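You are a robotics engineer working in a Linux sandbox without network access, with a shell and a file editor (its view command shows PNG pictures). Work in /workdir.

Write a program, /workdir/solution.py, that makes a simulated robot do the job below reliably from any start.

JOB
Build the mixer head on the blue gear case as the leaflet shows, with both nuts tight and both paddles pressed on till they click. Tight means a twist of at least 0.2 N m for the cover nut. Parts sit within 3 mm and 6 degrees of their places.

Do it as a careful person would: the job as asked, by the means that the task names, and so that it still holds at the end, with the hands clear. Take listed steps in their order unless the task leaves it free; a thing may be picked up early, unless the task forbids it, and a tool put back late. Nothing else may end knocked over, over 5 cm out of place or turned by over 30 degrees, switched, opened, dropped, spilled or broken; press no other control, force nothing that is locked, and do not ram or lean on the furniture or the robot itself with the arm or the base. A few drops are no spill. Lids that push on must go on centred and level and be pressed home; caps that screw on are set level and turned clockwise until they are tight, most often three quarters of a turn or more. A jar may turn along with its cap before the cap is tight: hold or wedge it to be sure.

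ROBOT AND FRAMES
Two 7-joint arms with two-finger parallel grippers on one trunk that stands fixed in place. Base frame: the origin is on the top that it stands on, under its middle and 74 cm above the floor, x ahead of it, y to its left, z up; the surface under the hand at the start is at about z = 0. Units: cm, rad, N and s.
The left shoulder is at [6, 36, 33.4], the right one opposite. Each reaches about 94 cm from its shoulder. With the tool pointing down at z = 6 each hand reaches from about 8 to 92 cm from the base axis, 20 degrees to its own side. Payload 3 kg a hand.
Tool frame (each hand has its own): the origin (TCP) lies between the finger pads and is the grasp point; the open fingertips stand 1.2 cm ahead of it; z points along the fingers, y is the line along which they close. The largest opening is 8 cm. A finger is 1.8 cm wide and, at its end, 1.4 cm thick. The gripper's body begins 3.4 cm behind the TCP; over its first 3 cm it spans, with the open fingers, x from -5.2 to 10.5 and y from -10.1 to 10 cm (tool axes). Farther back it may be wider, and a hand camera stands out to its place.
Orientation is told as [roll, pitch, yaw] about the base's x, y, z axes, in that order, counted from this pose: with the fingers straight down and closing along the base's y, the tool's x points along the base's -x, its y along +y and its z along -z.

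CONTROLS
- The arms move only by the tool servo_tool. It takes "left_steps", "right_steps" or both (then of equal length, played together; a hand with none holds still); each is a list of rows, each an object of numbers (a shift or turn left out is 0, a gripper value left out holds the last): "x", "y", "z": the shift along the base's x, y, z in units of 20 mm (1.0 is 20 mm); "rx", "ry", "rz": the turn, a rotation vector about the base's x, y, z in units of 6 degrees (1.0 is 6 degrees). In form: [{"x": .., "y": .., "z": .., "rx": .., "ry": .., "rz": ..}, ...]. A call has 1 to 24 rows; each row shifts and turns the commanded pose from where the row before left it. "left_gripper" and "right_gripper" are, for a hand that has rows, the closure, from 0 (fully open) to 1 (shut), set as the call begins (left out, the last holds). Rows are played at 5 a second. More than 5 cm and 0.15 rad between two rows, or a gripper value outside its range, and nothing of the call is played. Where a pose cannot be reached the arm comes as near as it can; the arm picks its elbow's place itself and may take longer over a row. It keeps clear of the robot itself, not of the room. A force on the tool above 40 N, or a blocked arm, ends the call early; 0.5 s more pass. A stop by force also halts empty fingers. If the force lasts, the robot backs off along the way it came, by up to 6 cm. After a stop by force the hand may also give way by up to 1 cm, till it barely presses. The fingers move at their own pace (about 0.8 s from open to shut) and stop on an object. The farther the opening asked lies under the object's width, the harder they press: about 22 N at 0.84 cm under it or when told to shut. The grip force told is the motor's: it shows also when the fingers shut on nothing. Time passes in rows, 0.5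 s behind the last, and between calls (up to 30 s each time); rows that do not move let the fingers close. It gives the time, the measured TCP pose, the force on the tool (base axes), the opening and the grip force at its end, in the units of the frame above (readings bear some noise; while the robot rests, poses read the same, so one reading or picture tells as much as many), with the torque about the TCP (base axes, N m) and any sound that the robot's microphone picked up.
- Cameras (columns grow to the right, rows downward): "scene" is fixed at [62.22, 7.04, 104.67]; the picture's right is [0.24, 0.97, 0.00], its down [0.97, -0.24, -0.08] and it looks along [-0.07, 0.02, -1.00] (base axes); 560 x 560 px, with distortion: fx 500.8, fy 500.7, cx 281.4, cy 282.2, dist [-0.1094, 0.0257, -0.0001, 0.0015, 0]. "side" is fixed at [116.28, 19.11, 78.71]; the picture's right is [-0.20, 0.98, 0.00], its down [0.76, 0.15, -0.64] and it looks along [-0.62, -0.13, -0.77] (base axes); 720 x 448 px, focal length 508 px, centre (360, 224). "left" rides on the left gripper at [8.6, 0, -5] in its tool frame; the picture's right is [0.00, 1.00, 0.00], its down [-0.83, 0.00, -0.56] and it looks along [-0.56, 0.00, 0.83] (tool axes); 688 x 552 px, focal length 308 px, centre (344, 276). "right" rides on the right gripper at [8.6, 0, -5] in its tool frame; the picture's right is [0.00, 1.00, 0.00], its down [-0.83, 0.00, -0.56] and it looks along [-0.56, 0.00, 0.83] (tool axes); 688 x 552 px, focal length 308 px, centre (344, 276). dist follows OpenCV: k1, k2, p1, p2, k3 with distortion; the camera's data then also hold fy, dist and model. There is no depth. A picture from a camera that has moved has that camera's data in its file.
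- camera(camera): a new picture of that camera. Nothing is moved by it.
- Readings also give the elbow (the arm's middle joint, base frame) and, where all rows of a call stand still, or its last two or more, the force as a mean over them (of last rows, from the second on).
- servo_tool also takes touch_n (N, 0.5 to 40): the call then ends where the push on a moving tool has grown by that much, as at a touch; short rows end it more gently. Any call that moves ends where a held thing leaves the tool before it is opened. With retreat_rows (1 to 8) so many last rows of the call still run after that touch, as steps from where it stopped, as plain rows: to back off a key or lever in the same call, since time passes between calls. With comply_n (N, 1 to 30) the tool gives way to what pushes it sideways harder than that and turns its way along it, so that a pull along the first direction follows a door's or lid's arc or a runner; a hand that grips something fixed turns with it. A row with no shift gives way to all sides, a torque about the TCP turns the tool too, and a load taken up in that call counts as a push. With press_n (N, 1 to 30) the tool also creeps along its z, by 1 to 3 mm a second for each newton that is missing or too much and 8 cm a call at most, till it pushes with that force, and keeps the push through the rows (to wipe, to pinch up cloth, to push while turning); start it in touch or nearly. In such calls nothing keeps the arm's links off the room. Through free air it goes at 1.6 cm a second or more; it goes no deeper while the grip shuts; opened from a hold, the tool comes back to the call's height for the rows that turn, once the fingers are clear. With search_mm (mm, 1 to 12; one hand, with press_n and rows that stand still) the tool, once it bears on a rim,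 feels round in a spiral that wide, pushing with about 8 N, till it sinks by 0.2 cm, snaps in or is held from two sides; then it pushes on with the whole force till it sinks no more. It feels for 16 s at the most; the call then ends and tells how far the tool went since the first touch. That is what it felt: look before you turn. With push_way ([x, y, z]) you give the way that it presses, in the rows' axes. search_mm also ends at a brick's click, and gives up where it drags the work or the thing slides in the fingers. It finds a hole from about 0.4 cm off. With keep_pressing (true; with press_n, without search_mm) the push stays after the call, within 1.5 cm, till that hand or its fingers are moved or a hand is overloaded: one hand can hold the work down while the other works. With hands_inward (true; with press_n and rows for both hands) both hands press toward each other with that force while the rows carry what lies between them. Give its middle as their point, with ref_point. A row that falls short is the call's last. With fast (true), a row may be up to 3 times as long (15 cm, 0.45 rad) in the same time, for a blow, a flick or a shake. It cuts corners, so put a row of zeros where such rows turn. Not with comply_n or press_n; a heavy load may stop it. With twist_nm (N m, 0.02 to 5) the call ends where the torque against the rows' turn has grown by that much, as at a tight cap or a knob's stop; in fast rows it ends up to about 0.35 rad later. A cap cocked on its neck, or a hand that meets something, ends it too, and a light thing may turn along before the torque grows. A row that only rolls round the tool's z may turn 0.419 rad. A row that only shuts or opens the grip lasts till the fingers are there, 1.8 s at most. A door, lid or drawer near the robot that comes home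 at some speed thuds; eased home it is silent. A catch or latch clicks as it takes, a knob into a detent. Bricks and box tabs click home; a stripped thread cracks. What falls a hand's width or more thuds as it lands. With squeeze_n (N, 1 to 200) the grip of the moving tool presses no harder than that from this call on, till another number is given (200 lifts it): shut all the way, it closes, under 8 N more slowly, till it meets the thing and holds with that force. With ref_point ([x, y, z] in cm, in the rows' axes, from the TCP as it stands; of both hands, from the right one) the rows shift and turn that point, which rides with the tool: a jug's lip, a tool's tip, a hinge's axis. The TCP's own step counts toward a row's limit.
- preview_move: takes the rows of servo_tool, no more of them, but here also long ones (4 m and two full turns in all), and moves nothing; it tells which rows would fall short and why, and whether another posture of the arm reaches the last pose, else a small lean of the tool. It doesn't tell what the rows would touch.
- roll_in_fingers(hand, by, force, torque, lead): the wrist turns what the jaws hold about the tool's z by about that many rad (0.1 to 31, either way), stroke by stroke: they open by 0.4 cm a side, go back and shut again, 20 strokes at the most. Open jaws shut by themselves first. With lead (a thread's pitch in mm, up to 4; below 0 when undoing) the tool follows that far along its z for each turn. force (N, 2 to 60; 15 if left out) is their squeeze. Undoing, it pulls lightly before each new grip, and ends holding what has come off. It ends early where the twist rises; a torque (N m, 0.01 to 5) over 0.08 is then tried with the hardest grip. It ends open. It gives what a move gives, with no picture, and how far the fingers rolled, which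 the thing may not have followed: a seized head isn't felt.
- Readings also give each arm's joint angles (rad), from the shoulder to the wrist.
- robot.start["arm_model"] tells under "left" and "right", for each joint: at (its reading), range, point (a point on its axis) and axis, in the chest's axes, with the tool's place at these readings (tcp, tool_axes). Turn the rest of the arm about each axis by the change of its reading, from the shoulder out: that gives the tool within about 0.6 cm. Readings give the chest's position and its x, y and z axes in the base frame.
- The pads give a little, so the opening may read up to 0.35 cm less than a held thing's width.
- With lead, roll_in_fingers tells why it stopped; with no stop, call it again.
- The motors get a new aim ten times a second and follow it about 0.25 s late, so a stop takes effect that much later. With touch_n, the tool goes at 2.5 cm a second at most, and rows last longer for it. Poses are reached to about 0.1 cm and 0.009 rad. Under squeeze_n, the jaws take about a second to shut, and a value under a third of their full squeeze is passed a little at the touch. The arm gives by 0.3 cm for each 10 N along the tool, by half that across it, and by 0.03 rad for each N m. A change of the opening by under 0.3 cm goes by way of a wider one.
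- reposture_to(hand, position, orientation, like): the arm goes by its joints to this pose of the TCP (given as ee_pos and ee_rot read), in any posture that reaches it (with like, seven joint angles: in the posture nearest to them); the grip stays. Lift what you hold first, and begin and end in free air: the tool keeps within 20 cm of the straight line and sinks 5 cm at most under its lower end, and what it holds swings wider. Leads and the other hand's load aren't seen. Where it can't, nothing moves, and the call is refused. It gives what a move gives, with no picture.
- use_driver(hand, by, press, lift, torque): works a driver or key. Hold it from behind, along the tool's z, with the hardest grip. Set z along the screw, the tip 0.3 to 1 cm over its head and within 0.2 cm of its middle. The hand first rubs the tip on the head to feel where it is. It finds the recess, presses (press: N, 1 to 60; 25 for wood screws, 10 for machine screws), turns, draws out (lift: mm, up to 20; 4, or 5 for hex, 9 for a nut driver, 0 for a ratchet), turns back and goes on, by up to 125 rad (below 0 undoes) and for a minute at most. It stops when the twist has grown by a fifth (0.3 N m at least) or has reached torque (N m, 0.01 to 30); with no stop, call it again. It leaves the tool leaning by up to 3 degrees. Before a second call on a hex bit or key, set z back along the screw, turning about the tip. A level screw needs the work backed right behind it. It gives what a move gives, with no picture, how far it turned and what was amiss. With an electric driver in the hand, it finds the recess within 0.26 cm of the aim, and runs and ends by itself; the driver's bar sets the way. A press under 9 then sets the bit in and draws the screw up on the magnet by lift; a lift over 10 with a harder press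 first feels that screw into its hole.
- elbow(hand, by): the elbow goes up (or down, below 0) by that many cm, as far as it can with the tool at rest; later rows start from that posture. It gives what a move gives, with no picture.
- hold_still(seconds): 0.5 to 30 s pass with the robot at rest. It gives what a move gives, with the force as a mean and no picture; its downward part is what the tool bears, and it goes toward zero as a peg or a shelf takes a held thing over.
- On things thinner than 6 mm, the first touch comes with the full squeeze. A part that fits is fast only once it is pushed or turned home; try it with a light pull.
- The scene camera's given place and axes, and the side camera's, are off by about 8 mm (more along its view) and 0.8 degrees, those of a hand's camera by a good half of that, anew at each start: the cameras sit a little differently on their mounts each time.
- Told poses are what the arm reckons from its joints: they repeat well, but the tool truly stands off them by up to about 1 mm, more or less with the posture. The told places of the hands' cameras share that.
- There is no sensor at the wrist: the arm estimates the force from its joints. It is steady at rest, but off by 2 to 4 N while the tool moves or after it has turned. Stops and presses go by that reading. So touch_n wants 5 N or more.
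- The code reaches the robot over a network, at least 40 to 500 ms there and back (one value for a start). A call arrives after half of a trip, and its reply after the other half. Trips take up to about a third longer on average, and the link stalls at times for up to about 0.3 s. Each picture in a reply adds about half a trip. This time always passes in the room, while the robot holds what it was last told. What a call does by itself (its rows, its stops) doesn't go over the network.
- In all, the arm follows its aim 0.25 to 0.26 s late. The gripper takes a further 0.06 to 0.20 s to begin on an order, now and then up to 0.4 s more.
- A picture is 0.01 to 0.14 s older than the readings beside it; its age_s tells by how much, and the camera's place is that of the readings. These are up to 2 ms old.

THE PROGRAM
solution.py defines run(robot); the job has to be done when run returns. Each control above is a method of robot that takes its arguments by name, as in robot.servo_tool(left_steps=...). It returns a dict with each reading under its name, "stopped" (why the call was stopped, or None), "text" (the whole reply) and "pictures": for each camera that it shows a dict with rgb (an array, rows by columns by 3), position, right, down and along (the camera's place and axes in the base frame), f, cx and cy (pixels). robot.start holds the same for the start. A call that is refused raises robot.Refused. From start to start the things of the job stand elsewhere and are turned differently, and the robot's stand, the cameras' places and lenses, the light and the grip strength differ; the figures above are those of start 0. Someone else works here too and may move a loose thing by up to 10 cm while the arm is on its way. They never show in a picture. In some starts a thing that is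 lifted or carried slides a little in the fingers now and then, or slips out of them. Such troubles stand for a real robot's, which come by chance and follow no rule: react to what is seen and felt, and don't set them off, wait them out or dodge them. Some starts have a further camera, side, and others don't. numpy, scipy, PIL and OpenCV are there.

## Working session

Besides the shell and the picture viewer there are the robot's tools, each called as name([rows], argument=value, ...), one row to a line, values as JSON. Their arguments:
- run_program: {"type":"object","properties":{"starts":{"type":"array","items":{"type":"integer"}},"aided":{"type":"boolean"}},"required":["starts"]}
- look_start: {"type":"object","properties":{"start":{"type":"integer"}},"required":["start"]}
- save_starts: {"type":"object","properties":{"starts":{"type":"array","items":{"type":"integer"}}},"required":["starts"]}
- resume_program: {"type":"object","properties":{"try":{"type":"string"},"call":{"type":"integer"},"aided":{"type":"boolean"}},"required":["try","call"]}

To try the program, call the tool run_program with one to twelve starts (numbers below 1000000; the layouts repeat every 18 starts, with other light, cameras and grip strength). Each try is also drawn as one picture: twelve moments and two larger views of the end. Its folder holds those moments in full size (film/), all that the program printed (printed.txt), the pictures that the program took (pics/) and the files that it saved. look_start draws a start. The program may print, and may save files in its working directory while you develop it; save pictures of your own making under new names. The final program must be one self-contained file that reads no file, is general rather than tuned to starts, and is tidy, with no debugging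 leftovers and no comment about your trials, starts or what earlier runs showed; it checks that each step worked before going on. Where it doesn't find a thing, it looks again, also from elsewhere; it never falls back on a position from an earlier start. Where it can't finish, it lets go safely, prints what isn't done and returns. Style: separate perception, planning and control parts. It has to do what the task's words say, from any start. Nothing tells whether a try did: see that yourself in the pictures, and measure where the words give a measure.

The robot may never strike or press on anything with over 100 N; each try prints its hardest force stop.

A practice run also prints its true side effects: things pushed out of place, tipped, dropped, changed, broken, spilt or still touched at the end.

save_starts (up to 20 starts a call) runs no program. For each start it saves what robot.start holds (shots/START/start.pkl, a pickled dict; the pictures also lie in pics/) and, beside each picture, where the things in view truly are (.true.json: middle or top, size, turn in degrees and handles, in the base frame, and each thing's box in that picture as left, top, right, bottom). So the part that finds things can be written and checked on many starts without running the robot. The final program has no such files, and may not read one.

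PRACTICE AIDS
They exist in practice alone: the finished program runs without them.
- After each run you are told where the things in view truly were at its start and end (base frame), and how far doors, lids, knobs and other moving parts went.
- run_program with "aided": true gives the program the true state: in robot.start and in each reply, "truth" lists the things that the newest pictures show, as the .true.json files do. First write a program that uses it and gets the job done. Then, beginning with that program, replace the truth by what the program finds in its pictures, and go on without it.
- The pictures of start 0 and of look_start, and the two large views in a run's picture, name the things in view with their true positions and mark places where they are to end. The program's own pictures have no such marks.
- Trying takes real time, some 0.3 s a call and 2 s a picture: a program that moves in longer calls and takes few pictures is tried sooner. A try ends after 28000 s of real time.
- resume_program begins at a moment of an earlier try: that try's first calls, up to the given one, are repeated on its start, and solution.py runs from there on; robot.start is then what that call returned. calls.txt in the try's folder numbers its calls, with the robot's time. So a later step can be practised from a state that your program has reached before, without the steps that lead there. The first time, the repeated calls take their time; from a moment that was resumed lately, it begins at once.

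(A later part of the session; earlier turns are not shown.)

```bash
cd /workdir && cat src/40_finder.py src/45_track.py src/50_chain.py
```

```text
def colours_at(points, views, screens=()):
    """The hues and the lightness that the pictures show at the points."""
    samples = [np.zeros((1, 3))]
    for view in views:
        index = view.index(view.project(points[view.sees(points, screens)]))
        samples.append(np.column_stack([view.hues[index], view.lightness[index]]))
    return np.vstack(samples)


def colour_match(kind, colours):
    """From 0 to 1, how well each colour suits the kind, be it paled by glare or deepened by shade."""
    hues, lightness, expected = colours[..., :2], colours[..., 2], np.array(kind.hues)
    strength = np.clip(hues @ expected / (expected @ expected), 0.45, 1.6)
    off_hue = np.maximum(0, norm(hues - strength[..., None] * expected) - 0.08) / 0.15
    return 1 / (1 + off_hue ** 2 + (lightness - np.clip(lightness, *kind.lightness)) ** 2)


def likeness(kind, pose, views, screens=()):
    """From 0 to 1, how well edges and colour bear out a part of that kind at that pose."""
    colour = np.median(colours_at(apply(pose, kind.shape.flesh), views, screens), 0)
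    return support(kind.shape, pose, views, screens) * colour_match(kind, colour)


def best_views(views, point, screens, count=3):
    """Close views of the point from different sides."""
    around = point + grid((-1.5, 1.5), (-1.5, 1.5), (1, 3))
    merits = np.array([view.sees(around, screens).mean() ** 3 / norm(view.eye - point) for view in views])
    sights, chosen = unit([view.eye - point for view in views]), []
    while len(chosen) < count and merits.max() > 0.002:
        chosen.append(views[merits.argmax()])
        merits *= np.minimum(1, norm(sights - sights[merits.argmax()]) / 0.6) ** 0.5
    return chosen


def levels_near(point, things):
    """The heights of the surfaces round a point, on which something could lie."""
    probes = point * (1, 1, 0) + grid((-1.2, 0, 1.2), (-1.2, 0, 1.2), np.arange(0.05, 9, 0.1))
    solid = np.any([thing.distance(probes) < 0 for thing in things], 0)
    tops, counts = np.unique(np.max(((probes[:, 2] + 0.05) * solid).reshape(9, -1), 1), return_counts=True)
    return tops[counts >= min(3, counts.max())]


class Finder:
    """Finds parts within an area, in pictures of the hand cameras."""
    CELL = 0.25
    SURE, LIKELY = 0.48, 0.38

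    def __init__(self, views, area, known):
        self.views, self.known = views, list(known)
        self.corner = area.min(0) * (1, 1, 0) - (8, 8, 0)
        self.size = np.ceil(np.ptp(area, axis=0)[:2] + 16).astype(int)
        cells = self.cells(self.CELL, 0)
        self.inside = cKDTree(area[:, :2]).query(cells[..., :2], distance_upper_bound=3)[0] < 3
        self.inside &= np.all([thing.distance(cells + 2 * Z) > 0 for thing in known if thing.berth], 0)
        self.map = np.max([self.edge_map(height + 0.4) for height in np.unique(area[:, 2])], 0)

    def cells(self, width, height):
        xs, ys = (np.arange(width / 2, length, width) for length in self.size)
        return self.corner + grid(xs, ys, [height]).reshape(len(xs), len(ys), 3)

    def edge_map(self, height):
        """For each cell of the level plane at that height, how far the pictures agree that there are edges."""
        fine, coarse = self.cells(self.CELL, height), self.cells(1, height).reshape(-1, 3)
        sums, weights = np.zeros((2, *fine.shape[:2]))
        for view in self.views:
            distances = norm(coarse - view.eye)
            weight = (view.sees(coarse, self.known) * (distances < 48) / distances ** 2).reshape(self.size)
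            if weight.any():
                weight = cv2.resize(weight, fine.shape[1::-1], interpolation=cv2.INTER_NEAREST)
                edges = cv2.dilate(view.busy, np.ones((3, 3)))[view.index(view.project(fine))]
                sums += weight * np.log(cv2.GaussianBlur(edges, (0, 0), 1.2) + 0.03)
                weights += weight
        return (np.exp(sums / (weights + 1e-12)) * (weights > 0)).astype(np.float32)

    def drawing(self, shape, pose, corner, size, width):
        """The shape's edges from above, as an image like the map."""
        image = np.zeros(size, np.float32)
        points = apply(pose, shape.visible_edges(apply(inverse(pose), pose[:3, 3] + (1, 1, 500)), self.CELL)[0])
        for cell in ((points - corner) / self.CELL).astype(int):
            cv2.circle(image, cell[1::-1].tolist(), round(width / 2 / self.CELL), 1, -1)
        return image

    def peaks(self, image, least):
        """The points at which the image is highest, and their cells, best first."""
        tops = (image >= cv2.dilate(image, np.ones((7, 7)))) & (image > least) & self.inside
        cells = np.argwhere(tops)[np.argsort(-image[tops])]
        return [(self.corner + np.append((cell + 0.5) * self.CELL, 0), tuple(cell)) for cell in cells]

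    def fit(self, kind, poses, radius, views):
        """The likeness of the best fit near these poses, and the part there."""
        pose, score = best_match(kind.shape, poses, radius, 0.25, views, self.known)
        if score < 0.5:
            return 0.0, None
        loose = 0.3 if tilt_of(pose) > 0.1 else 0.02
        doubts = [0.3, 0.3, 0.05 + loose, loose / 4, loose / 4, 0.15 if kind.period or loose > 0.1 else 0]
        pose = refine(kind.shape, pose, views, doubts, (4, 3, 2, 1.5), self.known)
        part = Part(kind.shape, pose, kind=kind)
        return (0.0, None) if self.clashes(part) else (likeness(kind, pose, views, self.known), part)

    def find_large(self, kind):
        yaws, side = np.arange(0, kind.period + 0.01, 0.12), int(2 * kind.shape.span / self.CELL) // 2 * 2 + 9
        patterns = [self.drawing(kind.shape, upright(0, 0, 0, yaw), -side * self.CELL / 2, (side, side), 0.5) for yaw in yaws]
        matches = np.array([cv2.filter2D(self.map, -1, (p - p.mean() / 2) / p.sum()) for p in patterns])
        fits = [(0.0, None)]
        for point, cell in self.peaks(matches.max(0), 0.2)[:6]:
            yaw, views = yaws[matches[(..., *cell)].argmax()], best_views(self.views, point, self.known)
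            poses = [upright(*point[:2], level, yaw + turn) for turn in ((-0.1, 0, 0.1) if kind.period else (0,))
                     for level in levels_near(point, self.known)]
            fits.append(self.fit(kind, poses, 0.75, views))
        return max(fits, key=lambda fit: fit[0])

    def fit_small(self, kinds, point, tumbled):
        levels = levels_near(point, self.known)
        views, fits = best_views(self.views, point + levels.max() * Z, self.known), [(0.0, None)]
        colours = colours_at(point + grid(*[np.linspace(-1.2, 1.2, 7)] * 2, levels + 0.6), views, self.known)
        for kind in [kind for kind in dict.fromkeys(kinds) if np.mean(colour_match(kind, colours) > 0.8) > 0.06]:
            for tilt in kind.tumbles if tumbled else (0,):
                lying = 0 < tilt < np.pi
                yaws = np.arange(0, TURN if lying else kind.period - 0.01 if kind.period else 0.01,
                                 0.2 if lying or kind.period > 1 else 0.1)
                poses = [resting(kind.shape, point + level * Z, tilt, yaw) for yaw in yaws for level in levels]
                fits.append(self.fit(kind, poses, 1 + kind.shape.span * (0.4 if lying else 0.2), views))
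        return max(fits, key=lambda fit: fit[0])

    def clashes(self, part):
        flesh = apply(part.pose, part.shape.flesh)
        return any(np.mean(thing.distance(flesh) < 0.1) > 0.25 for thing in self.known)

    def spots(self):
        """Places with edges, those first that no known thing accounts for."""
        explained = np.max([self.drawing(thing.shape, thing.pose, self.corner, self.map.shape, 1.5) for thing in self.known], 0)
        unexplained = cv2.GaussianBlur(self.map * (1 - 0.6 * explained), (0, 0), 0.75 / self.CELL)
        return [point for point, _ in self.peaks(unexplained, 0.22)[:60]]

    def find(self, kinds):
        """As many parts of these kinds as there are to be seen. A kind is listed once for each part that is sought."""
        wanted, found, doubtful = list(kinds), [], []

        def offer(score, part, least):
            if part is not None and part.kind in wanted and not self.clashes(part):
                if score < least:
                    doubtful.append((score, part))
                    return
                part.pose = settled(part, self.known)
                wanted.remove(part.kind)
                found.append(part)
                self.known.append(part)

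        for kind in [kind for kind in wanted if kind.shape.span > 6]:
            offer(*self.find_large(kind), self.LIKELY)
        spots = self.spots()
        for batch, tumbled in itertools.product((spots[:len(kinds) + 3], spots[len(kinds) + 3:]), (False, True)):
            for point in batch:
                small = [kind for kind in wanted if kind.shape.span < 6]
                taken = any(thing.shape.span < 6 and norm((thing.middle - point)[:2]) < 1.7 for thing in self.known)
                if small and not taken:
                    offer(*self.fit_small(small, point, tumbled), self.SURE)
        for score, part in sorted(doubtful, key=lambda fit: -fit[0]):
            offer(score, part, self.LIKELY)
        return found


def locate(part, views, screens, radius):
    """The pose of a part that rests about where it was last seen, and its likeness there."""
    kind, lying = part.kind, np.sin(tilt_of(part.pose)) > 0.15
    turns = (0, -0.1, 0.1, -0.2, 0.2) if kind.period or lying else (0,)
    poses = [moved(part.pose, turn=turn * Z, about=part.middle) for turn in turns]
    pose, _ = best_match(part.shape, poses, radius, max(0.08, radius / 10), views, screens)
    loose = 0.1 * (lying and len(views) > 1)
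    doubts = [0.3, 0.3, loose, loose / 3, loose / 3, 0.15 * (len(turns) > 1)]
    pose = refine(part.shape, pose, views, doubts, (4, 3, 2, 1.5, 1.5), screens)
    return pose, likeness(kind, pose, views, screens)


def settled(part, things):
    """The pose of a part that was seen about upright, set level on the surface under it."""
    levels = levels_near(part.middle, things)
    level = levels[np.abs(levels - part.pose[2, 3]).argmin()]
    if tilt_of(part.pose) > 0.06 or abs(level - part.pose[2, 3]) > 0.4:
        return part.pose
    return resting(part.shape, np.append(part.middle[:2], level), 0, yaw_of(part.pose))


def pose_in_hand(load, view, has_slid):
    """The pose of a held part in the tool frame, and how well the picture bears it out."""
    spin = 0.08 * bool(load.kind.period)
    doubts = [0.3, 0.1, 0.3, 0.02, 0.15, spin] if has_slid else [0.1, 0.1, 0.002, 0.002, 0.002, spin]
    pose = view.tool @ load.pose
    if has_slid:
        poses = [view.tool @ make_pose(axes=rotation(turn * Y)) @ load.pose for turn in np.arange(-0.4, 0.41, 0.05)]
        shifts = grid(np.arange(-0.9, 0.91, 0.06), [0], np.arange(-0.6, 1.3, 0.06)) @ view.tool[:3, :3].T
        scores = search(load.shape, poses, shifts, [view], 0.05)
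        best, shift = np.unravel_index(scores.argmax(), scores.shape)
        pose = moved(poses[best], shifts[shift])
    pose = refine(load.shape, pose, [view], doubts, frame=view.tool)
    return inverse(view.tool) @ pose, support(load.shape, pose, [view])


def on_seat(kind, seat, views, screens):
    """The pose of a part that has been put on its seat, however far down it got, and its likeness there."""
    turns = (0, -0.1, 0.1, -0.2, 0.2) if kind.period else (0,)
    poses = [seat @ upright(0, 0, 0, turn) for turn in turns]
    shifts = grid([0], [0], np.arange(0, kind.entry + 0.2, 0.06))
    scores = search(kind.shape, poses, shifts, views, 0.05, screens)
    best, shift = np.unravel_index(scores.argmax(), scores.shape)
    doubts = [0.015, 0.015, 0.2, 0.01, 0.01, 0.1 * bool(kind.period)]
    pose = refine(kind.shape, moved(poses[best], shifts[shift]), views, doubts, (3, 2, 1.5, 1.5), screens)
    return pose, likeness(kind, pose, views, screens)


# ======================================================================================================================
# Planning
# ======================================================================================================================

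TOOL_DOWN = np.diag([-1.0, 1.0, -1.0])


def tool_pose(place):
    """The tool's pose at a place (x, y, z, lean about x, lean about y, yaw)."""
    place = np.asarray(place, float)
    return make_pose(place[..., :3], rotation(place[..., 3:] * (1, 1, 0)) @ rotation(place[..., 3:] * Z) @ TOOL_DOWN)


class Chain:
    """The kinematics of one arm. Every method takes a stack of postures or poses."""

    def __init__(self, model, chest):
        self.rest, self.limits = np.array(model["at"]), np.array(model["range"]).T
        self.points = apply(chest, model["point"])
        self.axes = unit(model["axis"]) @ chest[:3, :3].T
        self.tool = chest @ make_pose(model["tcp"], Rotation.from_matrix(np.array(model["tool_axes"]).T).as_matrix())
        self.crosses = np.array([np.cross(np.eye(3), axis) for axis in self.axes])
        self.shoulder = self.points[0]
        self.side = np.sign(self.shoulder[1])
        to_middle = (self.limits[:, 6].mean() - self.rest[6]) * np.sign(self.axes[6, 2])
        self.middle_yaw = yaw_of(self.tool[:3, :3] @ TOOL_DOWN) - self.bearing(self.tool[:3, 3]) + to_middle
        self.links, self.balls = self.fill_links()

    def fill_links(self):
        """Balls that fill the upper arm, elbow, forearm and wrist at rest, and the joint that carries each."""
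        shoulder, _, top, elbow, wrist, _, _ = self.points
        back = self.axes[4] * np.sign(self.axes[4] @ (elbow - wrist))
        inward = -self.side * self.axes[5]
        filling = [(2, shoulder + t * unit(top - shoulder), 6.5) for t in (22, 28)]
        filling += [(2, elbow + t * self.axes[3], 6.5) for t in (-6, 0, 6)]
        filling += [(4, wrist + t * back + s * inward, radius) for t, s, radius in (
            (34, 0, 6.2), (28, 0, 6.2), (22, 1, 6), (16, 6, 4.5), (11, 8.5, 4), (6, 8.5, 4.6),
            (0, 8, 5.5), (0, 4, 5.5), (0, -0.5, 5.5))]
        return np.array([f[0] for f in filling]), np.array([[*f[1], f[2]] for f in filling])

    def bearing(self, points):
        return np.arctan2(points[..., 1] - self.shoulder[1], points[..., 0] - self.shoulder[0])

    def place_of(self, poses):
        """Undoes tool_pose, with the yaw counted as the last joint has to turn."""
        axes = poses[..., :3, :3] @ TOOL_DOWN
        lean = unit(np.cross(Z, axes[..., 2])) * np.arccos(np.clip(axes[..., 2:, 2], -1, 1))
        level = rotation(-lean) @ axes
        middle = self.bearing(poses[..., :3, 3]) + self.middle_yaw
        lean[..., 2] = middle + wrap(np.arctan2(level[..., 1, 0], level[..., 0, 0]) - middle)
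        return np.concatenate([poses[..., :3, 3], lean], -1)

    def motions(self, postures):
        """How each link has moved from rest."""
        angles = (postures - self.rest)[..., None, None]
        turns = np.eye(3) + np.sin(angles) * self.crosses + (1 - np.cos(angles)) * (self.crosses @ self.crosses)
        motions = make_pose(self.points - (turns @ self.points[..., None])[..., 0], turns)
        for joint in range(1, 7):
            motions[..., joint, :, :] = motions[..., joint - 1, :, :] @ motions[..., joint, :, :]
        return motions

    def link_centres(self, postures):
        motions = self.motions(postures)[..., self.links, :3, :]
        return (motions[..., :3] @ self.balls[:, :3, None])[..., 0] + motions[..., 3]

    def step(self, postures, goals):
        """The postures that bring the tool nearer to the goals with the least change, and how far off it was."""
        motions = self.motions(postures)
        tools = motions[:, -1] @ self.tool
        axes = (motions[..., :3, :3] @ self.axes[..., None])[..., 0]
        points = (motions[..., :3, :3] @ self.points[..., None])[..., 0] + motions[..., :3, 3]
        slopes = np.concatenate([np.cross(axes, tools[:, None, :3, 3] - points), 30 * axes], -1)
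        errors = np.hstack([goals[:, :3, 3] - tools[:, :3, 3],
                            30 * rotation_vector(goals[:, :3, :3] @ tools[:, :3, :3].transpose(0, 2, 1))])
        change = (slopes @ np.linalg.solve(slopes.transpose(0, 2, 1) @ slopes + np.eye(6), errors[..., None]))[..., 0]
        return np.clip(postures + change, self.limits[0] + 0.03, self.limits[1] - 0.03), norm(errors)

    def follow(self, postures, paths):
        """The postures along each path of tool poses, and whether the arm keeps to it."""
        postures = np.broadcast_to(postures, (len(paths), 7))
        passed, kept = [], np.ones(len(paths), bool)
        for goals in paths.transpose(1, 0, 2, 3):
            for _ in range(4):
                postures, off = self.step(postures, goals)
            kept &= off < 0.1
            passed.append(postures)
        return np.stack(passed, 1), kept
```

```bash
cd /workdir && cat src/55_routes.py src/60_grasps.py src/70_control.py
```

```text
AMPLE_ROOM = 3.0
ARM_BERTH = 1.0


def room_for(centres, radii, things):
    """How far each ball stays from the table and the things, as far as that matters."""
    radii = np.broadcast_to(radii, centres.shape[:-1])
    room = np.minimum(centres[..., 2] - radii, AMPLE_ROOM)
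    squares = np.einsum("...i,...i", centres, centres)
    for thing in things:
        middle, span = thing.middle, thing.shape.span + thing.berth + AMPLE_ROOM
        near = squares - 2 * centres @ middle + middle @ middle < (span + radii) ** 2
        if near.any():
            room[near] = np.minimum(room[near], thing.distance(centres[near]) - radii[near] - thing.berth)
    return room


def room_for_balls(poses, filling, things):
    return room_for(apply(poses, filling[:, :3]), filling[:, 3], things)


def hand_balls(opening, load=None):
    """Balls that fill the hand and what it holds."""
    held = [] if load is None else [np.insert(apply(load.pose, load.shape.skin), 3, 0.05, 1)]
    return np.vstack([finger_balls(opening), HAND_BALLS, *held])


def effort(steps):
    """A length for steps between places that counts turning too."""
    return norm(steps * (1, 1, 1, 20, 20, 12))


def resampled(corners, count):
    lengths = np.concatenate([[0], np.cumsum(effort(np.diff(corners, axis=0)) + 1e-9)])
    return np.column_stack([np.interp(np.linspace(0, lengths[-1], count), lengths, column) for column in corners.T])


def usual_postures(chain, places):
    """The postures at these places with the elbow up, and whether the arm reaches them."""
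    bearings = chain.bearing(places)
    starts = np.zeros((len(places), 6))
    starts[:, :3] = chain.shoulder + 50 * heading(bearings) - 8 * Z
    starts[:, 5] = bearings + chain.middle_yaw
    guesses = np.tile([0, 0, 0, 2.3, 0, 0.85, chain.limits[:, 6].mean()], (len(places), 1))
    guesses[:, 0] = bearings * np.sign(chain.axes[0, 2])
    postures, reached = chain.follow(guesses, tool_pose(np.linspace(starts, places, 8, axis=1)))
    return postures[:, -1], reached


def awkwardness(chain, places, filling, things):
    """A cost for how cramped and strained hand and arm are at each place; infinite where they can't be there."""
    room, small = room_for_balls(tool_pose(places), filling, things), filling[:, 3] < 1
    cramp = np.maximum(0, np.where(small, 1.5, 2.5) - room) ** 2
    costs = np.where(np.all(room > np.minimum(0.2 * filling[:, 3], 0.4), 1),
                     3 * cramp[:, small].mean(1) + cramp[:, ~small].max(1), np.inf)
    free = np.isfinite(costs)
    if free.any():
        postures, reached = usual_postures(chain, places[free])
        for_arm = room_for(chain.link_centres(postures), chain.balls[:, 3] + ARM_BERTH, things).min(1)
        leeway = np.minimum(postures - chain.limits[0], chain.limits[1] - postures) / (1, 1, 1, 0.5, 1, 1, 2)
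        strain = np.sum(np.maximum(0, 0.3 - leeway) ** 2, 1) * 60 + np.maximum(0, 1.1 - postures[:, 3]) ** 2 * 25
        costs[free] += np.where(reached & (for_arm > 0), strain + np.maximum(0, 1.5 - for_arm) ** 2, np.inf)
    return costs


def plain_routes(start, goal):
    """Routes by two corners: straight, level before they climb, or up, across and down."""
    routes = [[start, start, goal, goal]]
    for height in (0, 4, 7, 9.5, 12, 15, 20, 26, 33, 42):
        routes.append([start, *[np.r_[end[:2], max(end[2], height), end[3:]] for end in (start, goal)], goal])
    for before in (9, 12, 16, 22, 30):
        share = max(0, 1 - before / max(norm(goal[:2] - start[:2]), 1))
        middle = start[:2] + share * (goal[:2] - start[:2])
        routes.append([start, np.r_[middle, start[2], goal[3:]], np.r_[middle, goal[2:]], goal])
    return np.array(routes)


def roundabout_routes(start, goal, dice, count=120):
    shares = np.sort(dice.choice([0, 0, 0.3, 0.7, 1, 1], (count, 2, 2)), 1).repeat(3, 2)
    corners = start + shares * (goal - start)
    corners[..., :2] += dice.normal(0, 1, (count, 2, 2)) * dice.choice([0, 6, 14], (count, 2, 1))
    corners[..., 2] += dice.exponential(8, (count, 2))
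    return np.array([[start, *pair, goal] for pair in corners])


def find_routes(chain, posture, start, goal, filling, things, onward=()):
    """Yields the clear routes to a place from which the arm can go on through the `onward` ones, short and low first."""
    dice = np.random.default_rng(0)
    at_ends = room_for_balls(tool_pose([start, goal]), filling, things).min(0)
    for attempt in range(4):
        routes = roundabout_routes(start, goal, dice) if attempt else plain_routes(start, goal)
        paths = np.array([resampled(route, 60) for route in routes])
        room = room_for_balls(tool_pose(paths), filling, things)
        clear = np.all(room > np.minimum(at_ends - 0.1, 0.9), (1, 2))
        if not clear.any():
            continue
        routes, paths, room = routes[clear], paths[clear], room[clear]
        tail = np.tile(resampled(np.array([goal, goal, *onward]), 6), (len(paths), 1, 1))
        postures, kept = chain.follow(posture, tool_pose(np.concatenate([paths, tail], 1)))
        for_arm = room_for(chain.link_centres(postures), chain.balls[:, 3] + ARM_BERTH, things)
        kept &= np.all(for_arm > np.minimum(for_arm[:, :1] - 0.1, 0), (1, 2))
        costs = effort(np.diff(routes, axis=1)).sum(1) + 3 * paths[..., 2].mean(1) - 2 * room.min(2).mean(1)
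        yield from routes[kept][np.argsort(costs[kept])][:3]


def viewing_place(point, distance, yaw, angle=0.45):
    """The place of the upright tool whose camera has the point that far off, at that angle from straight down."""
    sight = CAMERA + distance * np.array([-np.sin(angle), 0, np.cos(angle)])
    return np.r_[point - rotation(yaw * Z) @ TOOL_DOWN @ sight, 0, 0, yaw]


def in_good_view(pose, points, things):
    """Which points the camera sees well with the tool at that pose."""
    x, y, z = (apply(inverse(pose), points) - CAMERA).T
    seen = (x < 0.03 * z) & (x > -1.05 * z) & (np.abs(y) < 0.85 * np.hypot(x, z)) & (x * x + y * y + z * z < 42 ** 2)
    for thing in things:
        seen[seen] = ~thing.hides(points[seen], apply(pose, CAMERA))
    return seen


def plan_survey(chain, start, points, wanted, things, most):
    """Places from which to see each of the points as often as wanted."""
    places = grid(np.arange(5, 90, 9), np.arange(-54, 55, 9), (20, 28), [0], [0], (-2.3, -0.8, 0.8, 2.3))
    places = places[cKDTree(points[:, :2]).query(places[:, :2])[0] < 12]
    places[:, 5] += chain.bearing(places) + chain.middle_yaw
    places = places[awkwardness(chain, places, hand_balls(FULL_OPENING), things) < 0.3]
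    seen = np.array([in_good_view(pose, points, things) for pose in tool_pose(places)]).reshape(-1, len(points))
    wanted, chosen, ordered = wanted.copy(), [], [start]
    while len(places) and len(chosen) < most:
        gains = seen @ np.maximum(wanted, 0)
        for place in chosen:
            gains[norm(apply(tool_pose(places), [CAMERA])[:, 0] - apply(tool_pose(place), CAMERA)) < 10] = 0
        if gains.max() < 0.015 * len(points):
            break
        chosen.append(places[gains.argmax()])
        wanted -= seen[gains.argmax()]
    while chosen:
        ordered.append(chosen.pop(effort(np.array(chosen) - ordered[-1]).argmin()))
    return ordered[1:]


PLAY = 1.2              # how much wider than the part the fingers open to take it
RELEASE_PLAY = 0.6      # and to let it go
TIP_HEIGHT = 0.17       # the least height of the fingertips over the table
LEANS = np.radians(np.arange(-55, 56, 5))


@dataclass
class Grasp:
    """A grip on a part, with the tool at a yaw and leaning about its closing line."""
    grip: Grip
    yaw: float
    lean: float
    play: float = PLAY
    cost: float = 0.0

    @property
    def opening(self):
        return self.grip.width + self.play

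    def pose_on(self, part):
        """The tool's pose, with the middle of the pads on the part and the fingertips clear of the table."""
        axis, closing = part.pose[:3, 2], heading(self.yaw + TURN / 4)
        axes = rotation(self.lean * closing) @ rotation(self.yaw * Z) @ TOOL_DOWN
        pad = grid((-FINGER_HALF_WIDTH, FINGER_HALF_WIDTH), [0], (-0.9, 0.7)) @ axes.T
        middle = part.pose[:3, 3] + (self.grip.tip - (pad @ axis).min()) * axis + self.grip.offset * closing
        floor = apply(part.pose, part.shape.skin)[:, 2].min()
        middle[2] = max(middle[2], max(floor, 0) + TIP_HEIGHT - pad[:, 2].min())
        return make_pose(middle - (FINGER_TIP - 0.7) * axes[:, 2], axes)


def stands(part):
    return tilt_of(part.pose) < 0.15


def grasp_yaws(part, grip):
    """The tool's yaws at which the fingers close level and square to the part's axis."""
    if grip.spins:
        lines = heading(np.array(grip.spins) + TURN / 4) @ part.pose[:3, :3].T
    elif np.sin(tilt_of(part.pose)) > 0.15:
        lines = np.outer((1, -1), unit(np.cross(part.pose[:3, 2], Z)))
    else:
        return np.arange(0, TURN, TURN / 32)
    return [np.arctan2(y, x) - TURN / 4 for x, y, z in lines if abs(z) < 0.3]


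def stand_off(part, pose):
    """How far the tool has to rise from a grasp for the fingertips to be over the part."""
    return apply(part.pose, part.shape.skin)[:, 2].max() + 1.3 - apply(pose, finger_balls(0)[:, :3])[:, 2].min()


def raised(places, height):
    return places + np.multiply.outer(height, np.eye(6)[2])


def possible_grasps(chain, part, things, leans):
    """The grasps that the arm can come down to, each with its cost."""
    found = []
    for rank, grip in enumerate(part.kind.grips):
        grasps = [Grasp(grip, yaw, lean) for yaw in grasp_yaws(part, grip) for lean in leans]
        for play in (PLAY, RELEASE_PLAY):
            if not grasps:
                break
            poses = np.array([grasp.pose_on(part) for grasp in grasps])
            places, filling = chain.place_of(poses), hand_balls(grip.width + play)
            rises = np.array([stand_off(part, pose) for pose in poses])
            costs = awkwardness(chain, places, filling, things)
            costs[np.min(part.distance(apply(poses, filling[:, :3])) - filling[:, 3], 1) < 0.05] = np.inf
            for share in (0.5, 1):
                left = np.isfinite(costs)
                costs[left] = np.maximum(costs[left], awkwardness(chain, raised(places, share * rises)[left], filling, things))
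            found += [replace(grasp, play=play, cost=cost + 5 * grasp.lean ** 2 + rank + 3 * (PLAY - play))
                      for grasp, cost in zip(grasps, costs) if np.isfinite(cost)]
            grasps = [grasp for grasp, cost in zip(grasps, costs) if np.isinf(cost)]
    return found


def turned(pose, step):
    return np.array([pose @ upright(0, 0, 0, yaw) for yaw in np.arange(0, TURN - 0.01, step)])


def seat_choices(chain, kind, grip, held, seat, things):
    """The turns of a seat that suit the part, and what it costs to bring it to each, as it is held in the tool."""
    poses = turned(seat, kind.period or TURN / 32)
    places, filling = chain.place_of(poses @ inverse(held)), hand_balls(grip.width + RELEASE_PLAY)
    return poses, np.max([awkwardness(chain, raised(places, kind.short + rise), filling, things) for rise in (0.15, 1.5)], 0)


def spot_choices(chain, kind, grip, held, tilt, middle, things):
    """Poses on the free table round a point, and what it costs to set the part down at each, as it is held."""
    spots = middle + grid(*[np.arange(-32, 33, 4)] * 2, [0])
    spots = spots[(norm(spots - middle) < 33) & (np.abs(spots[:, 1] - middle[1]) < 21) & (spots[:, 0] > 18)]
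    free = np.min([thing.distance(spots + Z) - 2 * thing.berth for thing in things], 0) - kind.shape.span
    spots, free = spots[free > 1.5], free[free > 1.5]
    closing = held[1, :3]
    roll = np.arctan2(closing[1], closing[0]) if tilt else 0
    stances = [resting(kind.shape, np.zeros(3), tilt, yaw) @ upright(0, 0, 0, side - roll)
               for yaw in np.arange(0, TURN, TURN / 12) for side in ((0, np.pi) if tilt else (0,))]
    stances = [stance for stance in stances if (stance @ inverse(held))[2, 2] < -0.15]
    if not stances or not len(spots):
        return np.zeros((1, 4, 4)), np.full(1, np.inf)
    poses = np.concatenate([make_pose(spots) @ stance for stance in stances])
    costs = awkwardness(chain, raised(chain.place_of(poses @ inverse(held)), 0.1), hand_balls(grip.width + PLAY), things)
    return poses, costs + np.tile(np.maximum(0, 5 - free) ** 2 / 3 + norm(spots - (48, middle[1], 0)) / 15, len(stances))


# ======================================================================================================================
# Control
# ======================================================================================================================

class Setback(Exception):
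    """A step didn't work out. It may if it is tried anew."""


class NoWay(Setback):
    """The arm found no route and has stayed in free air."""


class Link:
    """The robot, with its newest readings."""

    def __init__(self, robot):
        self.robot = robot
        self.readings = dict(robot.start)

    def call(self, control, **arguments):
        try:
            reply = getattr(self.robot, control)(**arguments)
        except self.robot.Refused as refusal:
            raise Setback(f"{control} was refused: {refusal}") from refusal
        self.readings.update(reply)
        return reply

    def view(self, camera):
        return View(self.call("camera", camera=camera)["pictures"][camera])


class Arm:
    """One arm with its gripper and camera. `aim` is the pose that the rows sent so far have commanded."""
    MOST_ROWS = 24

    def __init__(self, link, name):
        self.link, self.name = link, name
        chest = make_pose(link.readings["chest position"], np.transpose(link.readings["chest axes"]))
        self.chain = Chain(link.readings["arm_model"][name], chest)
        self.aim = self.pose
        self.mount = make_pose()
        self.load = None

    def read(self, name):
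        return np.array(self.link.readings[f"{self.name}_{name}"], float)

    @property
    def pose(self):
        return make_pose(self.read("ee_pos"), Rotation.from_euler("xyz", self.read("ee_rot")).as_matrix() @ TOOL_DOWN)

    @property
    def place(self):
        return self.chain.place_of(self.aim)

    @property
    def opening(self):
        return float(self.read("gripper_width"))

    def look(self):
        view = self.link.view(self.name)
        view.pose, view.tool = view.told @ self.mount, self.pose
        view.screens = [Thing(fingers(round(self.opening, 1)), self.pose)]
        return view

    def rows(self, poses):
        steps = [np.concatenate(difference(a, b)) for a, b in zip([self.aim, *poses], poses)]
        units = np.repeat([2, np.radians(6)], 3)
        return {f"{self.name}_steps": [dict(zip(("x", "y", "z", "rx", "ry", "rz"), (s / units).tolist())) for s in steps]}

    def play(self, poses, opening=None, **options):
        """Goes through the poses, one a row. Gives the last reply."""
        if opening is not None:
            options[f"{self.name}_gripper"] = float(np.clip(1 - opening / FULL_OPENING, 0, 1))
        for batch in np.array_split(np.array(poses), -(-len(poses) // self.MOST_ROWS)):
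            reply = self.link.call("servo_tool", **self.rows(batch), **options)
            way, off = difference(self.aim, batch[-1]), difference(batch[-1], self.pose)
            self.aim = batch[-1]
            if reply["stopped"]:
                self.aim = moved(self.aim, *[unit(w) * (unit(w) @ o) * (norm(w) > 0.02) for w, o in zip(way, off)])
            if norm(difference(self.aim, self.pose)[0]) > 2.0:
                self.aim = self.pose
                reply["stopped"] = reply["stopped"] or "the arm fell short"
            if reply["stopped"]:
                break
        return reply

    def eased(self, corners, stride, turn=0.14):
        """Poses along the legs between places, with a soft start and stop on each."""
        poses = []
        for a, b in zip(corners, corners[1:]):
            strides = max(norm(b[:3] - a[:3]) / stride, (norm(b[3:5] - a[3:5]) + abs(b[5] - a[5])) / turn)
            if strides > 1e-6:
                paces = np.r_[0.3, 0.7, np.ones(int(strides) - 1), 0.7, 0.3] if strides > 1 else np.ones(2)
                poses.extend(tool_pose(a + np.outer(np.cumsum(paces) / paces.sum(), b - a)))
        return poses or [self.aim]

    def follow(self, corners, stride=4.5, **options):
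        """Goes through free air by way of these places."""
        reply = self.play(self.eased([self.place, *corners], stride), **options)
        if reply["stopped"]:
            self.aim = self.pose
            raise Setback(f"the {self.name} arm was stopped: {reply['stopped']}")
        self.aim = moved(self.aim, *[0.25 * off for off in difference(self.aim, self.pose)])

    def go(self, pose, **options):
        self.follow([self.chain.place_of(pose)], **options)

    def in_reach(self, corners):
        """Asks the robot itself whether it can go by way of these places."""
        legs = zip([self.place, *corners], corners)
        places = np.vstack([np.linspace(a, b, min(5, int(effort(b - a) / 12) + 2))[1:] for a, b in legs])
        return "fall short" not in self.link.call("preview_move", **self.rows(tool_pose(places)))["text"]

    def reposture(self):
        """Brings the elbow back to its usual place."""
        postures, _ = usual_postures(self.chain, self.place[None])
        self.link.call("reposture_to", hand=self.name, position=self.read("ee_pos").tolist(),
                       orientation=self.read("ee_rot").tolist(), like=postures[0].tolist())
        self.aim = self.pose

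    def route_to(self, goal, things, opening, onward=()):
        filling = hand_balls(self.opening, self.load)
        if opening is not None:
            filling = np.vstack([filling, finger_balls(opening)])
        routes = find_routes(self.chain, self.read("joint angles"), self.place, goal, filling, things, onward)
        return next((route[1:] for route in routes if self.in_reach([*route[1:], *onward])), None)

    def travel(self, goal, things, onward=(), opening=None):
        """Goes round the things to a place, in a posture from which it can go on through the `onward` places."""
        stride = 4.5 if self.load is None else 3.0
        route = self.route_to(goal, things, opening, onward)
        if route is None:
            bearing = (self.chain.bearing(self.place) + self.chain.bearing(goal)) / 2
            open_air = np.r_[self.chain.shoulder + 50 * heading(np.clip(bearing, -0.8, 0.8)) + 6 * Z, 0, 0,
                             bearing + self.chain.middle_yaw]
            detour = self.route_to(open_air, things, None)
            if detour is not None:
                self.follow(detour, stride)
                self.reposture()
                route = self.route_to(goal, things, opening, onward)
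        if route is None:
            raise NoWay(f"the {self.name} arm finds no way to {np.round(goal[:3])}")
        self.follow(route, stride, opening=opening)

    def set_fingers(self, opening):
        self.play([self.aim], opening)
        for _ in range(3):
            before = self.opening
            if abs(before - opening) < 0.15 or self.read("grip_force") > 10:
                break
            self.play([self.aim] * 2)
            if abs(self.opening - before) < 0.03:
                break

    def feel(self, shift, force, stride=0.25):
        """Moves till the push has grown by `force`, or by the whole shift. Gives the reply."""
        count = int(norm(shift) / stride) + 1
        return self.play([moved(self.aim, shift * (i + 1) / count) for i in range(count)], touch_n=force)

    def wriggle(self, radius, twist, depth):
        """Bears down and circles ever wider, twisting to and fro, to let a part find its way in."""
        centre = self.aim
        about = centre[:3, 3] if self.load is None else (centre @ self.load.pose)[:3, 3]
        circling = [moved(centre, radius * min(1, 0.3 + i / 12) * heading(i * TURN / 8) - depth * Z,
                          twist * np.sin(i * TURN / 5) * Z, about) for i in range(17)]
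        return self.play([moved(centre, -depth * Z), *circling, moved(centre, -depth * Z)])
```

```bash
cd /workdir && cat src/80_bench.py src/85_handling.py
```

```text
# ======================================================================================================================
# The job
# ======================================================================================================================

class Bench:
    """The arms and what is known of the things round them. One arm works at a time; the other waits at its side."""

    def __init__(self, robot):
        self.link = Link(robot)
        self.arms = [Arm(self.link, name) for name in ("left", "right")]
        self.working = None
        self.fixtures = [Thing(TRUNK, make_pose(), 0.2)]
        self.fixtures += [Thing(ARM_STAND, upright(*arm.chain.shoulder[:2]), 0.2) for arm in self.arms]
        self.case = self.leaflet = None
        self.parts = []
        self.mounts = {}

    def things(self, *but):
        return [thing for thing in (*self.fixtures, self.case, self.leaflet, *self.parts) if thing and thing not in but]

    @staticmethod
    def waiting_place(arm, swing=0.6):
        bearing = swing * arm.chain.side
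        return np.r_[arm.chain.shoulder + 42 * heading(bearing) + 9 * Z, 0, 0, bearing + arm.chain.middle_yaw]

    def use(self, arm):
        """Sends the other arm aside, or both if none is given."""
        if self.working not in (arm, None):
            self.working.travel(self.waiting_place(self.working), self.things())
            self.working.reposture()
        self.working = arm

    def overview(self, camera):
        """A picture from a fixed camera, with the arms blanked out."""
        view = self.link.view(camera)
        view.pose = view.told @ self.mounts.get(camera, make_pose())
        for arm in self.arms:
            view.cover(arm.chain.link_centres(arm.read("joint angles")), arm.chain.balls[:, 3] + 2)
            view.cover(apply(arm.pose, HAND_BALLS[:, :3]), HAND_BALLS[:, 3] + 3)
        return view

    def find_landmarks(self):
        """Lifts the arms out of the picture and finds the case and the leaflet roughly."""
        cameras = [camera for camera in ("scene", "side") if camera in self.link.robot.start["pictures"]]
        for swing, camera in itertools.product((0.6, 1.0), cameras):
            for arm in self.arms:
                aside = self.waiting_place(arm, swing)
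                arm.follow([np.r_[arm.place[:2], aside[2], arm.place[3:]], aside], opening=FULL_OPENING)
            view = self.overview(camera)
            middle = find_blue(view)
            leaflet = None if middle is None else find_leaflet(view, middle)
            if leaflet is not None:
                self.case, self.leaflet = Thing(PLATED_CASE, make_pose(middle), 3), Thing(LEAFLET, leaflet, 4)
                return camera, view
        raise Setback("the gear case and the leaflet weren't found")

    def measure_case(self, arm):
        """Circles the case, to learn where it stands and how the hand's camera sits. Gives the pictures."""
        self.use(arm)
        middle, views = apply(self.case.pose, CASE.middle), []
        for distance, turn, angle in ((27, 0, 0.45), (16, -2.3, 0.5), (14, -0.8, 0.55), (20, 0.8, 0.3), (15, 2.3, 0.55)):
            yaw = arm.chain.bearing(middle) + arm.chain.middle_yaw + turn
            places = np.array([viewing_place(middle, distance + more, yaw, angle) for more in (0, 2, 4, 8)])
            for place in places[awkwardness(arm.chain, places, hand_balls(FULL_OPENING), self.things()) < 0.3][:1]:
                arm.travel(place, self.things(), opening=FULL_OPENING)
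                views.append(arm.look())
                found = find_case(middle, views[-1]) if self.case.berth else None
                if found is not None:
                    self.case = Thing(PLATED_CASE, upright(*found[:2, 3], 0, yaw_of(found)))
                    middle = apply(self.case.pose, CASE.middle)
        if self.case.berth or len(views) < 3:
            raise Setback(f"the {arm.name} camera got no good look at the gear case")
        arm.mount, self.case.pose = calibrate(views, self.case.pose, [0.6, 0.6, 0.9, 0.01, 0.01, 0.01], [2, 2, 0.05])
        for view in views:
            view.pose = view.told @ arm.mount
        if support(CASE, self.case.pose, views) < 0.45:
            raise Setback(f"the {arm.name} camera's pictures of the gear case don't agree")
        return views

    def work_area(self, spacing):
        """Points of the table top round the case."""
        points = grid(np.arange(-52, 52, spacing), np.arange(-34, 34, spacing), [0.5])
        points = points @ self.leaflet.pose[:3, :3].T + self.case.pose[:3, 3]
        free = np.all([thing.distance(points) > 0.5 for thing in (*self.fixtures, self.leaflet)], 0)
        return points[free & (points[:, 0] > -4) & (points[:, 0] < 102)]

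    def survey(self, arm, points, views, most):
        """Takes pictures until each point is in two of them, as far as this arm gets. Gives the new ones."""
        self.use(arm)
        screens, new = [*self.fixtures, self.case, self.leaflet], []
        wanted = np.full(len(points), 2) - sum(in_good_view(view.tool, points, screens) for view in views)
        for place in plan_survey(arm.chain, arm.place, points, wanted, screens, most):
            with suppress(Setback):
                arm.travel(place, self.things(), opening=FULL_OPENING)
                new.append(arm.look())
        return new

    def get_to_know(self):
        camera, overview = self.find_landmarks()
        views = []
        for arm in sorted(self.arms, key=lambda arm: -self.leaflet.distance(arm.chain.shoulder)):
            views += self.measure_case(arm)
            if camera not in self.mounts:
                self.mounts[camera], _ = calibrate([overview], self.case.pose, [0.8, 0.8, 1.5] + [0.014] * 3, [0] * 3)
                overview.pose = overview.told @ self.mounts[camera]
                leaflet = find_leaflet(overview, self.case.pose[:3, 3])
                self.leaflet = self.leaflet if leaflet is None else Thing(LEAFLET, leaflet, 1.5)
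            points = self.work_area(4)
            nearer = np.argmin([norm(points - other.chain.shoulder) for other in self.arms], 0)
            views += self.survey(arm, points[nearer == self.arms.index(arm)], views, 8)
        self.parts = Finder(views, self.work_area(2), self.things()).find([PADDLE_HOLDER, *self.missing()])

    def missing(self):
        """The kinds of the parts whose places aren't known, once for each such part."""
        known = [part.kind for part in self.parts] + [arm.load.kind for arm in self.arms if arm.load]
        return [kind for kind in STEPS for _ in kind.seats[known.count(kind):]]

    def search_for_missing(self, near=None, radius=14):
        """Looks round a point, or else all over the bench, for the parts whose places aren't known."""
        points, views = self.work_area(2), []
        points[norm(points[:, :2] - self.case.pose[:2, 3]) < 6.5, 2] = levels_near(self.case.middle, self.things()).min()
        points = points if near is None else points[norm(points[:, :2] - near[:2]) < radius]
        for arm in sorted(self.arms, key=lambda arm: arm is not self.working):
            if self.missing() and len(points):
                views += self.survey(arm, points[::3], views, 8)
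                self.parts += Finder(views, points, self.things()).find(self.missing())


@dataclass
class Plan:
    """Which arm takes a part how. With a tilt, the part is first set down elsewhere at that tilt."""
    arm: Arm
    part: Part
    grasp: Grasp
    cost: float
    tilt: float = None


class Handler:
    """Picks parts up and sets them down."""
    LOOKOUT = 10.5      # a height of the tool at which the fingers pass over any loose part

    def __init__(self, bench):
        self.bench = bench
        self.refused = []

    def grasps(self, part, leans):
        """Plans for all grasps on the part, the cheapest first."""
        plans = []
        for arm in self.bench.arms:
            for grasp in possible_grasps(arm.chain, part, self.bench.things(part), leans):
                place = arm.chain.place_of(grasp.pose_on(part))
                failures = sum(np.exp(-effort(place - other) / 6) for by, other in self.refused if by is arm)
                plans.append(Plan(arm, part, grasp, grasp.cost + 8 * failures + 0.7 * (arm is not self.bench.working)))
        return sorted(plans, key=lambda plan: plan.cost)

    def plan_to_seat(self, part, seat):
        """The best way to take a part straight to its seat with an upright tool, or None."""
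        best = None
        for plan in self.grasps(part, [0.0]) if stands(part) else ():
            if plan.grasp.grip.for_fitting and plan.cost < (best.cost if best else 6):
                held = inverse(plan.grasp.pose_on(part)) @ part.pose
                _, costs = seat_choices(plan.arm.chain, part.kind, plan.grasp.grip, held, seat, self.bench.things(part))
                plan.cost += costs.min()
                best = plan if plan.cost < (best.cost if best else np.inf) else best
        return best

    def plan_to_table(self, part, tilts):
        """The best way to set a part down on a free spot, at the first of the tilts that can be had, or None."""
        plans, bench = self.grasps(part, LEANS), self.bench
        for tilt in tilts:
            best, tried = None, set()
            for plan in plans:
                held = inverse(plan.grasp.pose_on(part)) @ part.pose
                key = plan.arm.name, plan.grasp.grip, round(np.arctan2(held[0, 2], -held[2, 2]) / 0.05)
                if key not in tried and plan.cost < (best.cost if best else np.inf):
                    tried.add(key)
                    _, costs = spot_choices(plan.arm.chain, part.kind, plan.grasp.grip, held, tilt,
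                                            bench.case.pose[:3, 3], bench.things(part))
                    if plan.cost + costs.min() < (best.cost if best else np.inf):
                        best = replace(plan, cost=plan.cost + costs.min(), tilt=tilt)
            if best:
                return best
        return None

    def confirm(self, part, views, radius):
        """Corrects the part's pose from new pictures. If it has gone, looks for it."""
        pose, score = locate(part, views, self.bench.things(part), radius)
        note("seen", part.kind.name, pose[:3, 3], "moved", difference(part.pose, pose)[0], "score", round(score, 2))
        if score < 0.35:
            self.bench.parts.remove(part)
            self.bench.search_for_missing(part.middle)
            raise Setback(f"the {part.kind.name} isn't where it was")
        part.pose = pose

    def aim_at(self, plan):
        """The place of the planned grasp on the part as it is now seen."""
        yaws = np.array(grasp_yaws(plan.part, plan.grasp.grip))
        if not len(yaws):
            raise Setback(f"the {plan.part.kind.name} doesn't lie as it seemed to")
        plan.grasp.yaw = yaws[np.abs(wrap(yaws - plan.grasp.yaw)).argmin()]
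        return plan.arm.chain.place_of(plan.grasp.pose_on(plan.part))

    def approach(self, plan):
        """Brings the open fingers over the part, looking at it on the way down."""
        bench, arm, part = self.bench, plan.arm, plan.part
        bench.use(arm)
        place = self.aim_at(plan)
        rise = stand_off(part, tool_pose(place))
        rises = np.linspace(rise, max(rise + 2.5, self.LOOKOUT - place[2]), 6)
        costs = awkwardness(arm.chain, raised(place, rises), hand_balls(plan.grasp.opening), bench.things())
        lookout = rises[max(0, np.cumprod(costs < costs[0] + 1.5).sum() - 1)]
        try:
            arm.travel(raised(place, lookout), bench.things(), [place], plan.grasp.opening)
        except Setback:
            self.refused.append((arm, place))
            raise
        views = [arm.look()]
        self.confirm(part, views, 1.2)
        arm.follow([raised(self.aim_at(plan), rise)], 2.5)
        views.append(arm.look())
        self.confirm(part, views[-1:] if stands(part) else views, 0.25)

    def take(self, plan):
        """Grips the part and lifts it off what it rests on."""
        bench, arm, part, grip = self.bench, plan.arm, plan.part, plan.grasp.grip
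        self.approach(plan)
        above, place = arm.place, self.aim_at(plan)
        arm.play(arm.eased([above, raised(place, above[2] - place[2] - 0.6), place], 0.45), touch_n=11)
        if arm.pose[2, 3] > place[2] + 0.25:
            self.refused.append((arm, place))
            arm.follow([above])
            raise Setback(f"the fingers met something over the {part.kind.name}")
        arm.set_fingers(0)
        note("grip", arm.opening, arm.read("grip_force"), "off", difference(tool_pose(place), arm.pose))
        if not grip.width - 0.4 < arm.opening < grip.width + 0.25:
            self.refused.append((arm, place))
            arm.set_fingers(max(plan.grasp.opening, arm.opening + RELEASE_PLAY))
            arm.follow([above])
            raise Setback(f"the fingers didn't close on the {part.kind.name} as they should")
        bench.parts.remove(part)
        held = inverse(arm.pose) @ part.pose
        held[1, 3] = (inverse(tool_pose(place)) @ part.pose)[1, 3]
        arm.load = replace(part, pose=held)
        arm.load.pose, self.first_support = pose_in_hand(arm.load, arm.look(), False)
        note("held", held[:3, 3], arm.load.pose[:3, 3], round(self.first_support, 2))
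        arm.follow([raised(arm.place, 1.4)], 0.7)

    def check_hold(self, arm, view):
        """Corrects the pose of the part in the fingers from a picture. Tells whether it has slid."""
        load = arm.load
        steady, steady_support = pose_in_hand(load, view, False)
        slid, slid_support = pose_in_hand(load, view, True)
        has_slid = slid_support > steady_support + 0.1
        note("hold", difference(load.pose, steady)[0], round(steady_support, 2), *difference(load.pose, slid), round(slid_support, 2))
        load.pose = slid if has_slid else steady
        return has_slid

    def bring(self, arm, poses, costs, height):
        """Carries the held part to `height` over the best of the poses that there is a way to. Gives that pose."""
        things, failure = self.bench.things(), Setback(f"there is no room to put the {arm.load.kind.name} down")
        places = arm.chain.place_of(poses @ inverse(arm.load.pose))
        costs = costs + effort(places - arm.place) / 60
        for _ in range(4):
            if np.isinf(costs.min()):
                break
            place, heights = places[costs.argmin()], height + np.arange(0, 9, 0.4)
            filling = hand_balls(arm.opening, arm.load)
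            room = room_for_balls(tool_pose(raised(place, heights)), filling[filling[:, 3] < 1], things).min(1)
            try:
                arm.travel(raised(place, heights[np.argmax(np.minimum.accumulate(room[::-1])[::-1] > 1)]), things, [place])
            except NoWay as no_way:
                failure, costs = no_way, np.where(effort(places - place) < 6, np.inf, costs)
                continue
            return poses[costs.argmin()]
        raise failure

    def release(self, arm, play):
        """Opens the fingers and lifts them off. Gives the part, at the pose at which it was let go."""
        part = replace(arm.load, pose=arm.pose @ arm.load.pose)
        arm.play([moved(arm.aim, (arm.pose[2, 3] - arm.aim[2, 3]) * Z)])
        arm.set_fingers(arm.opening + play)
        arm.load = None
        self.bench.parts.append(part)
        arm.follow([raised(arm.place, stand_off(part, arm.pose) + 0.5)], 1.2)
        return part

    def set_down(self, arm, grip, tilt):
        """Puts the held part on a free spot of the table."""
        bench, load = self.bench, arm.load
        choices = spot_choices(arm.chain, load.kind, grip, load.pose, tilt, bench.case.pose[:3, 3], bench.things())
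        spot = self.bring(arm, *choices, 1.4)
        self.check_hold(arm, arm.look())
        arm.go(moved(spot, 0.7 * Z) @ inverse(load.pose), stride=1)
        arm.feel(-0.8 * Z, 7, 0.15)
        part = self.release(arm, PLAY)
        part.pose = spot
        return part
```

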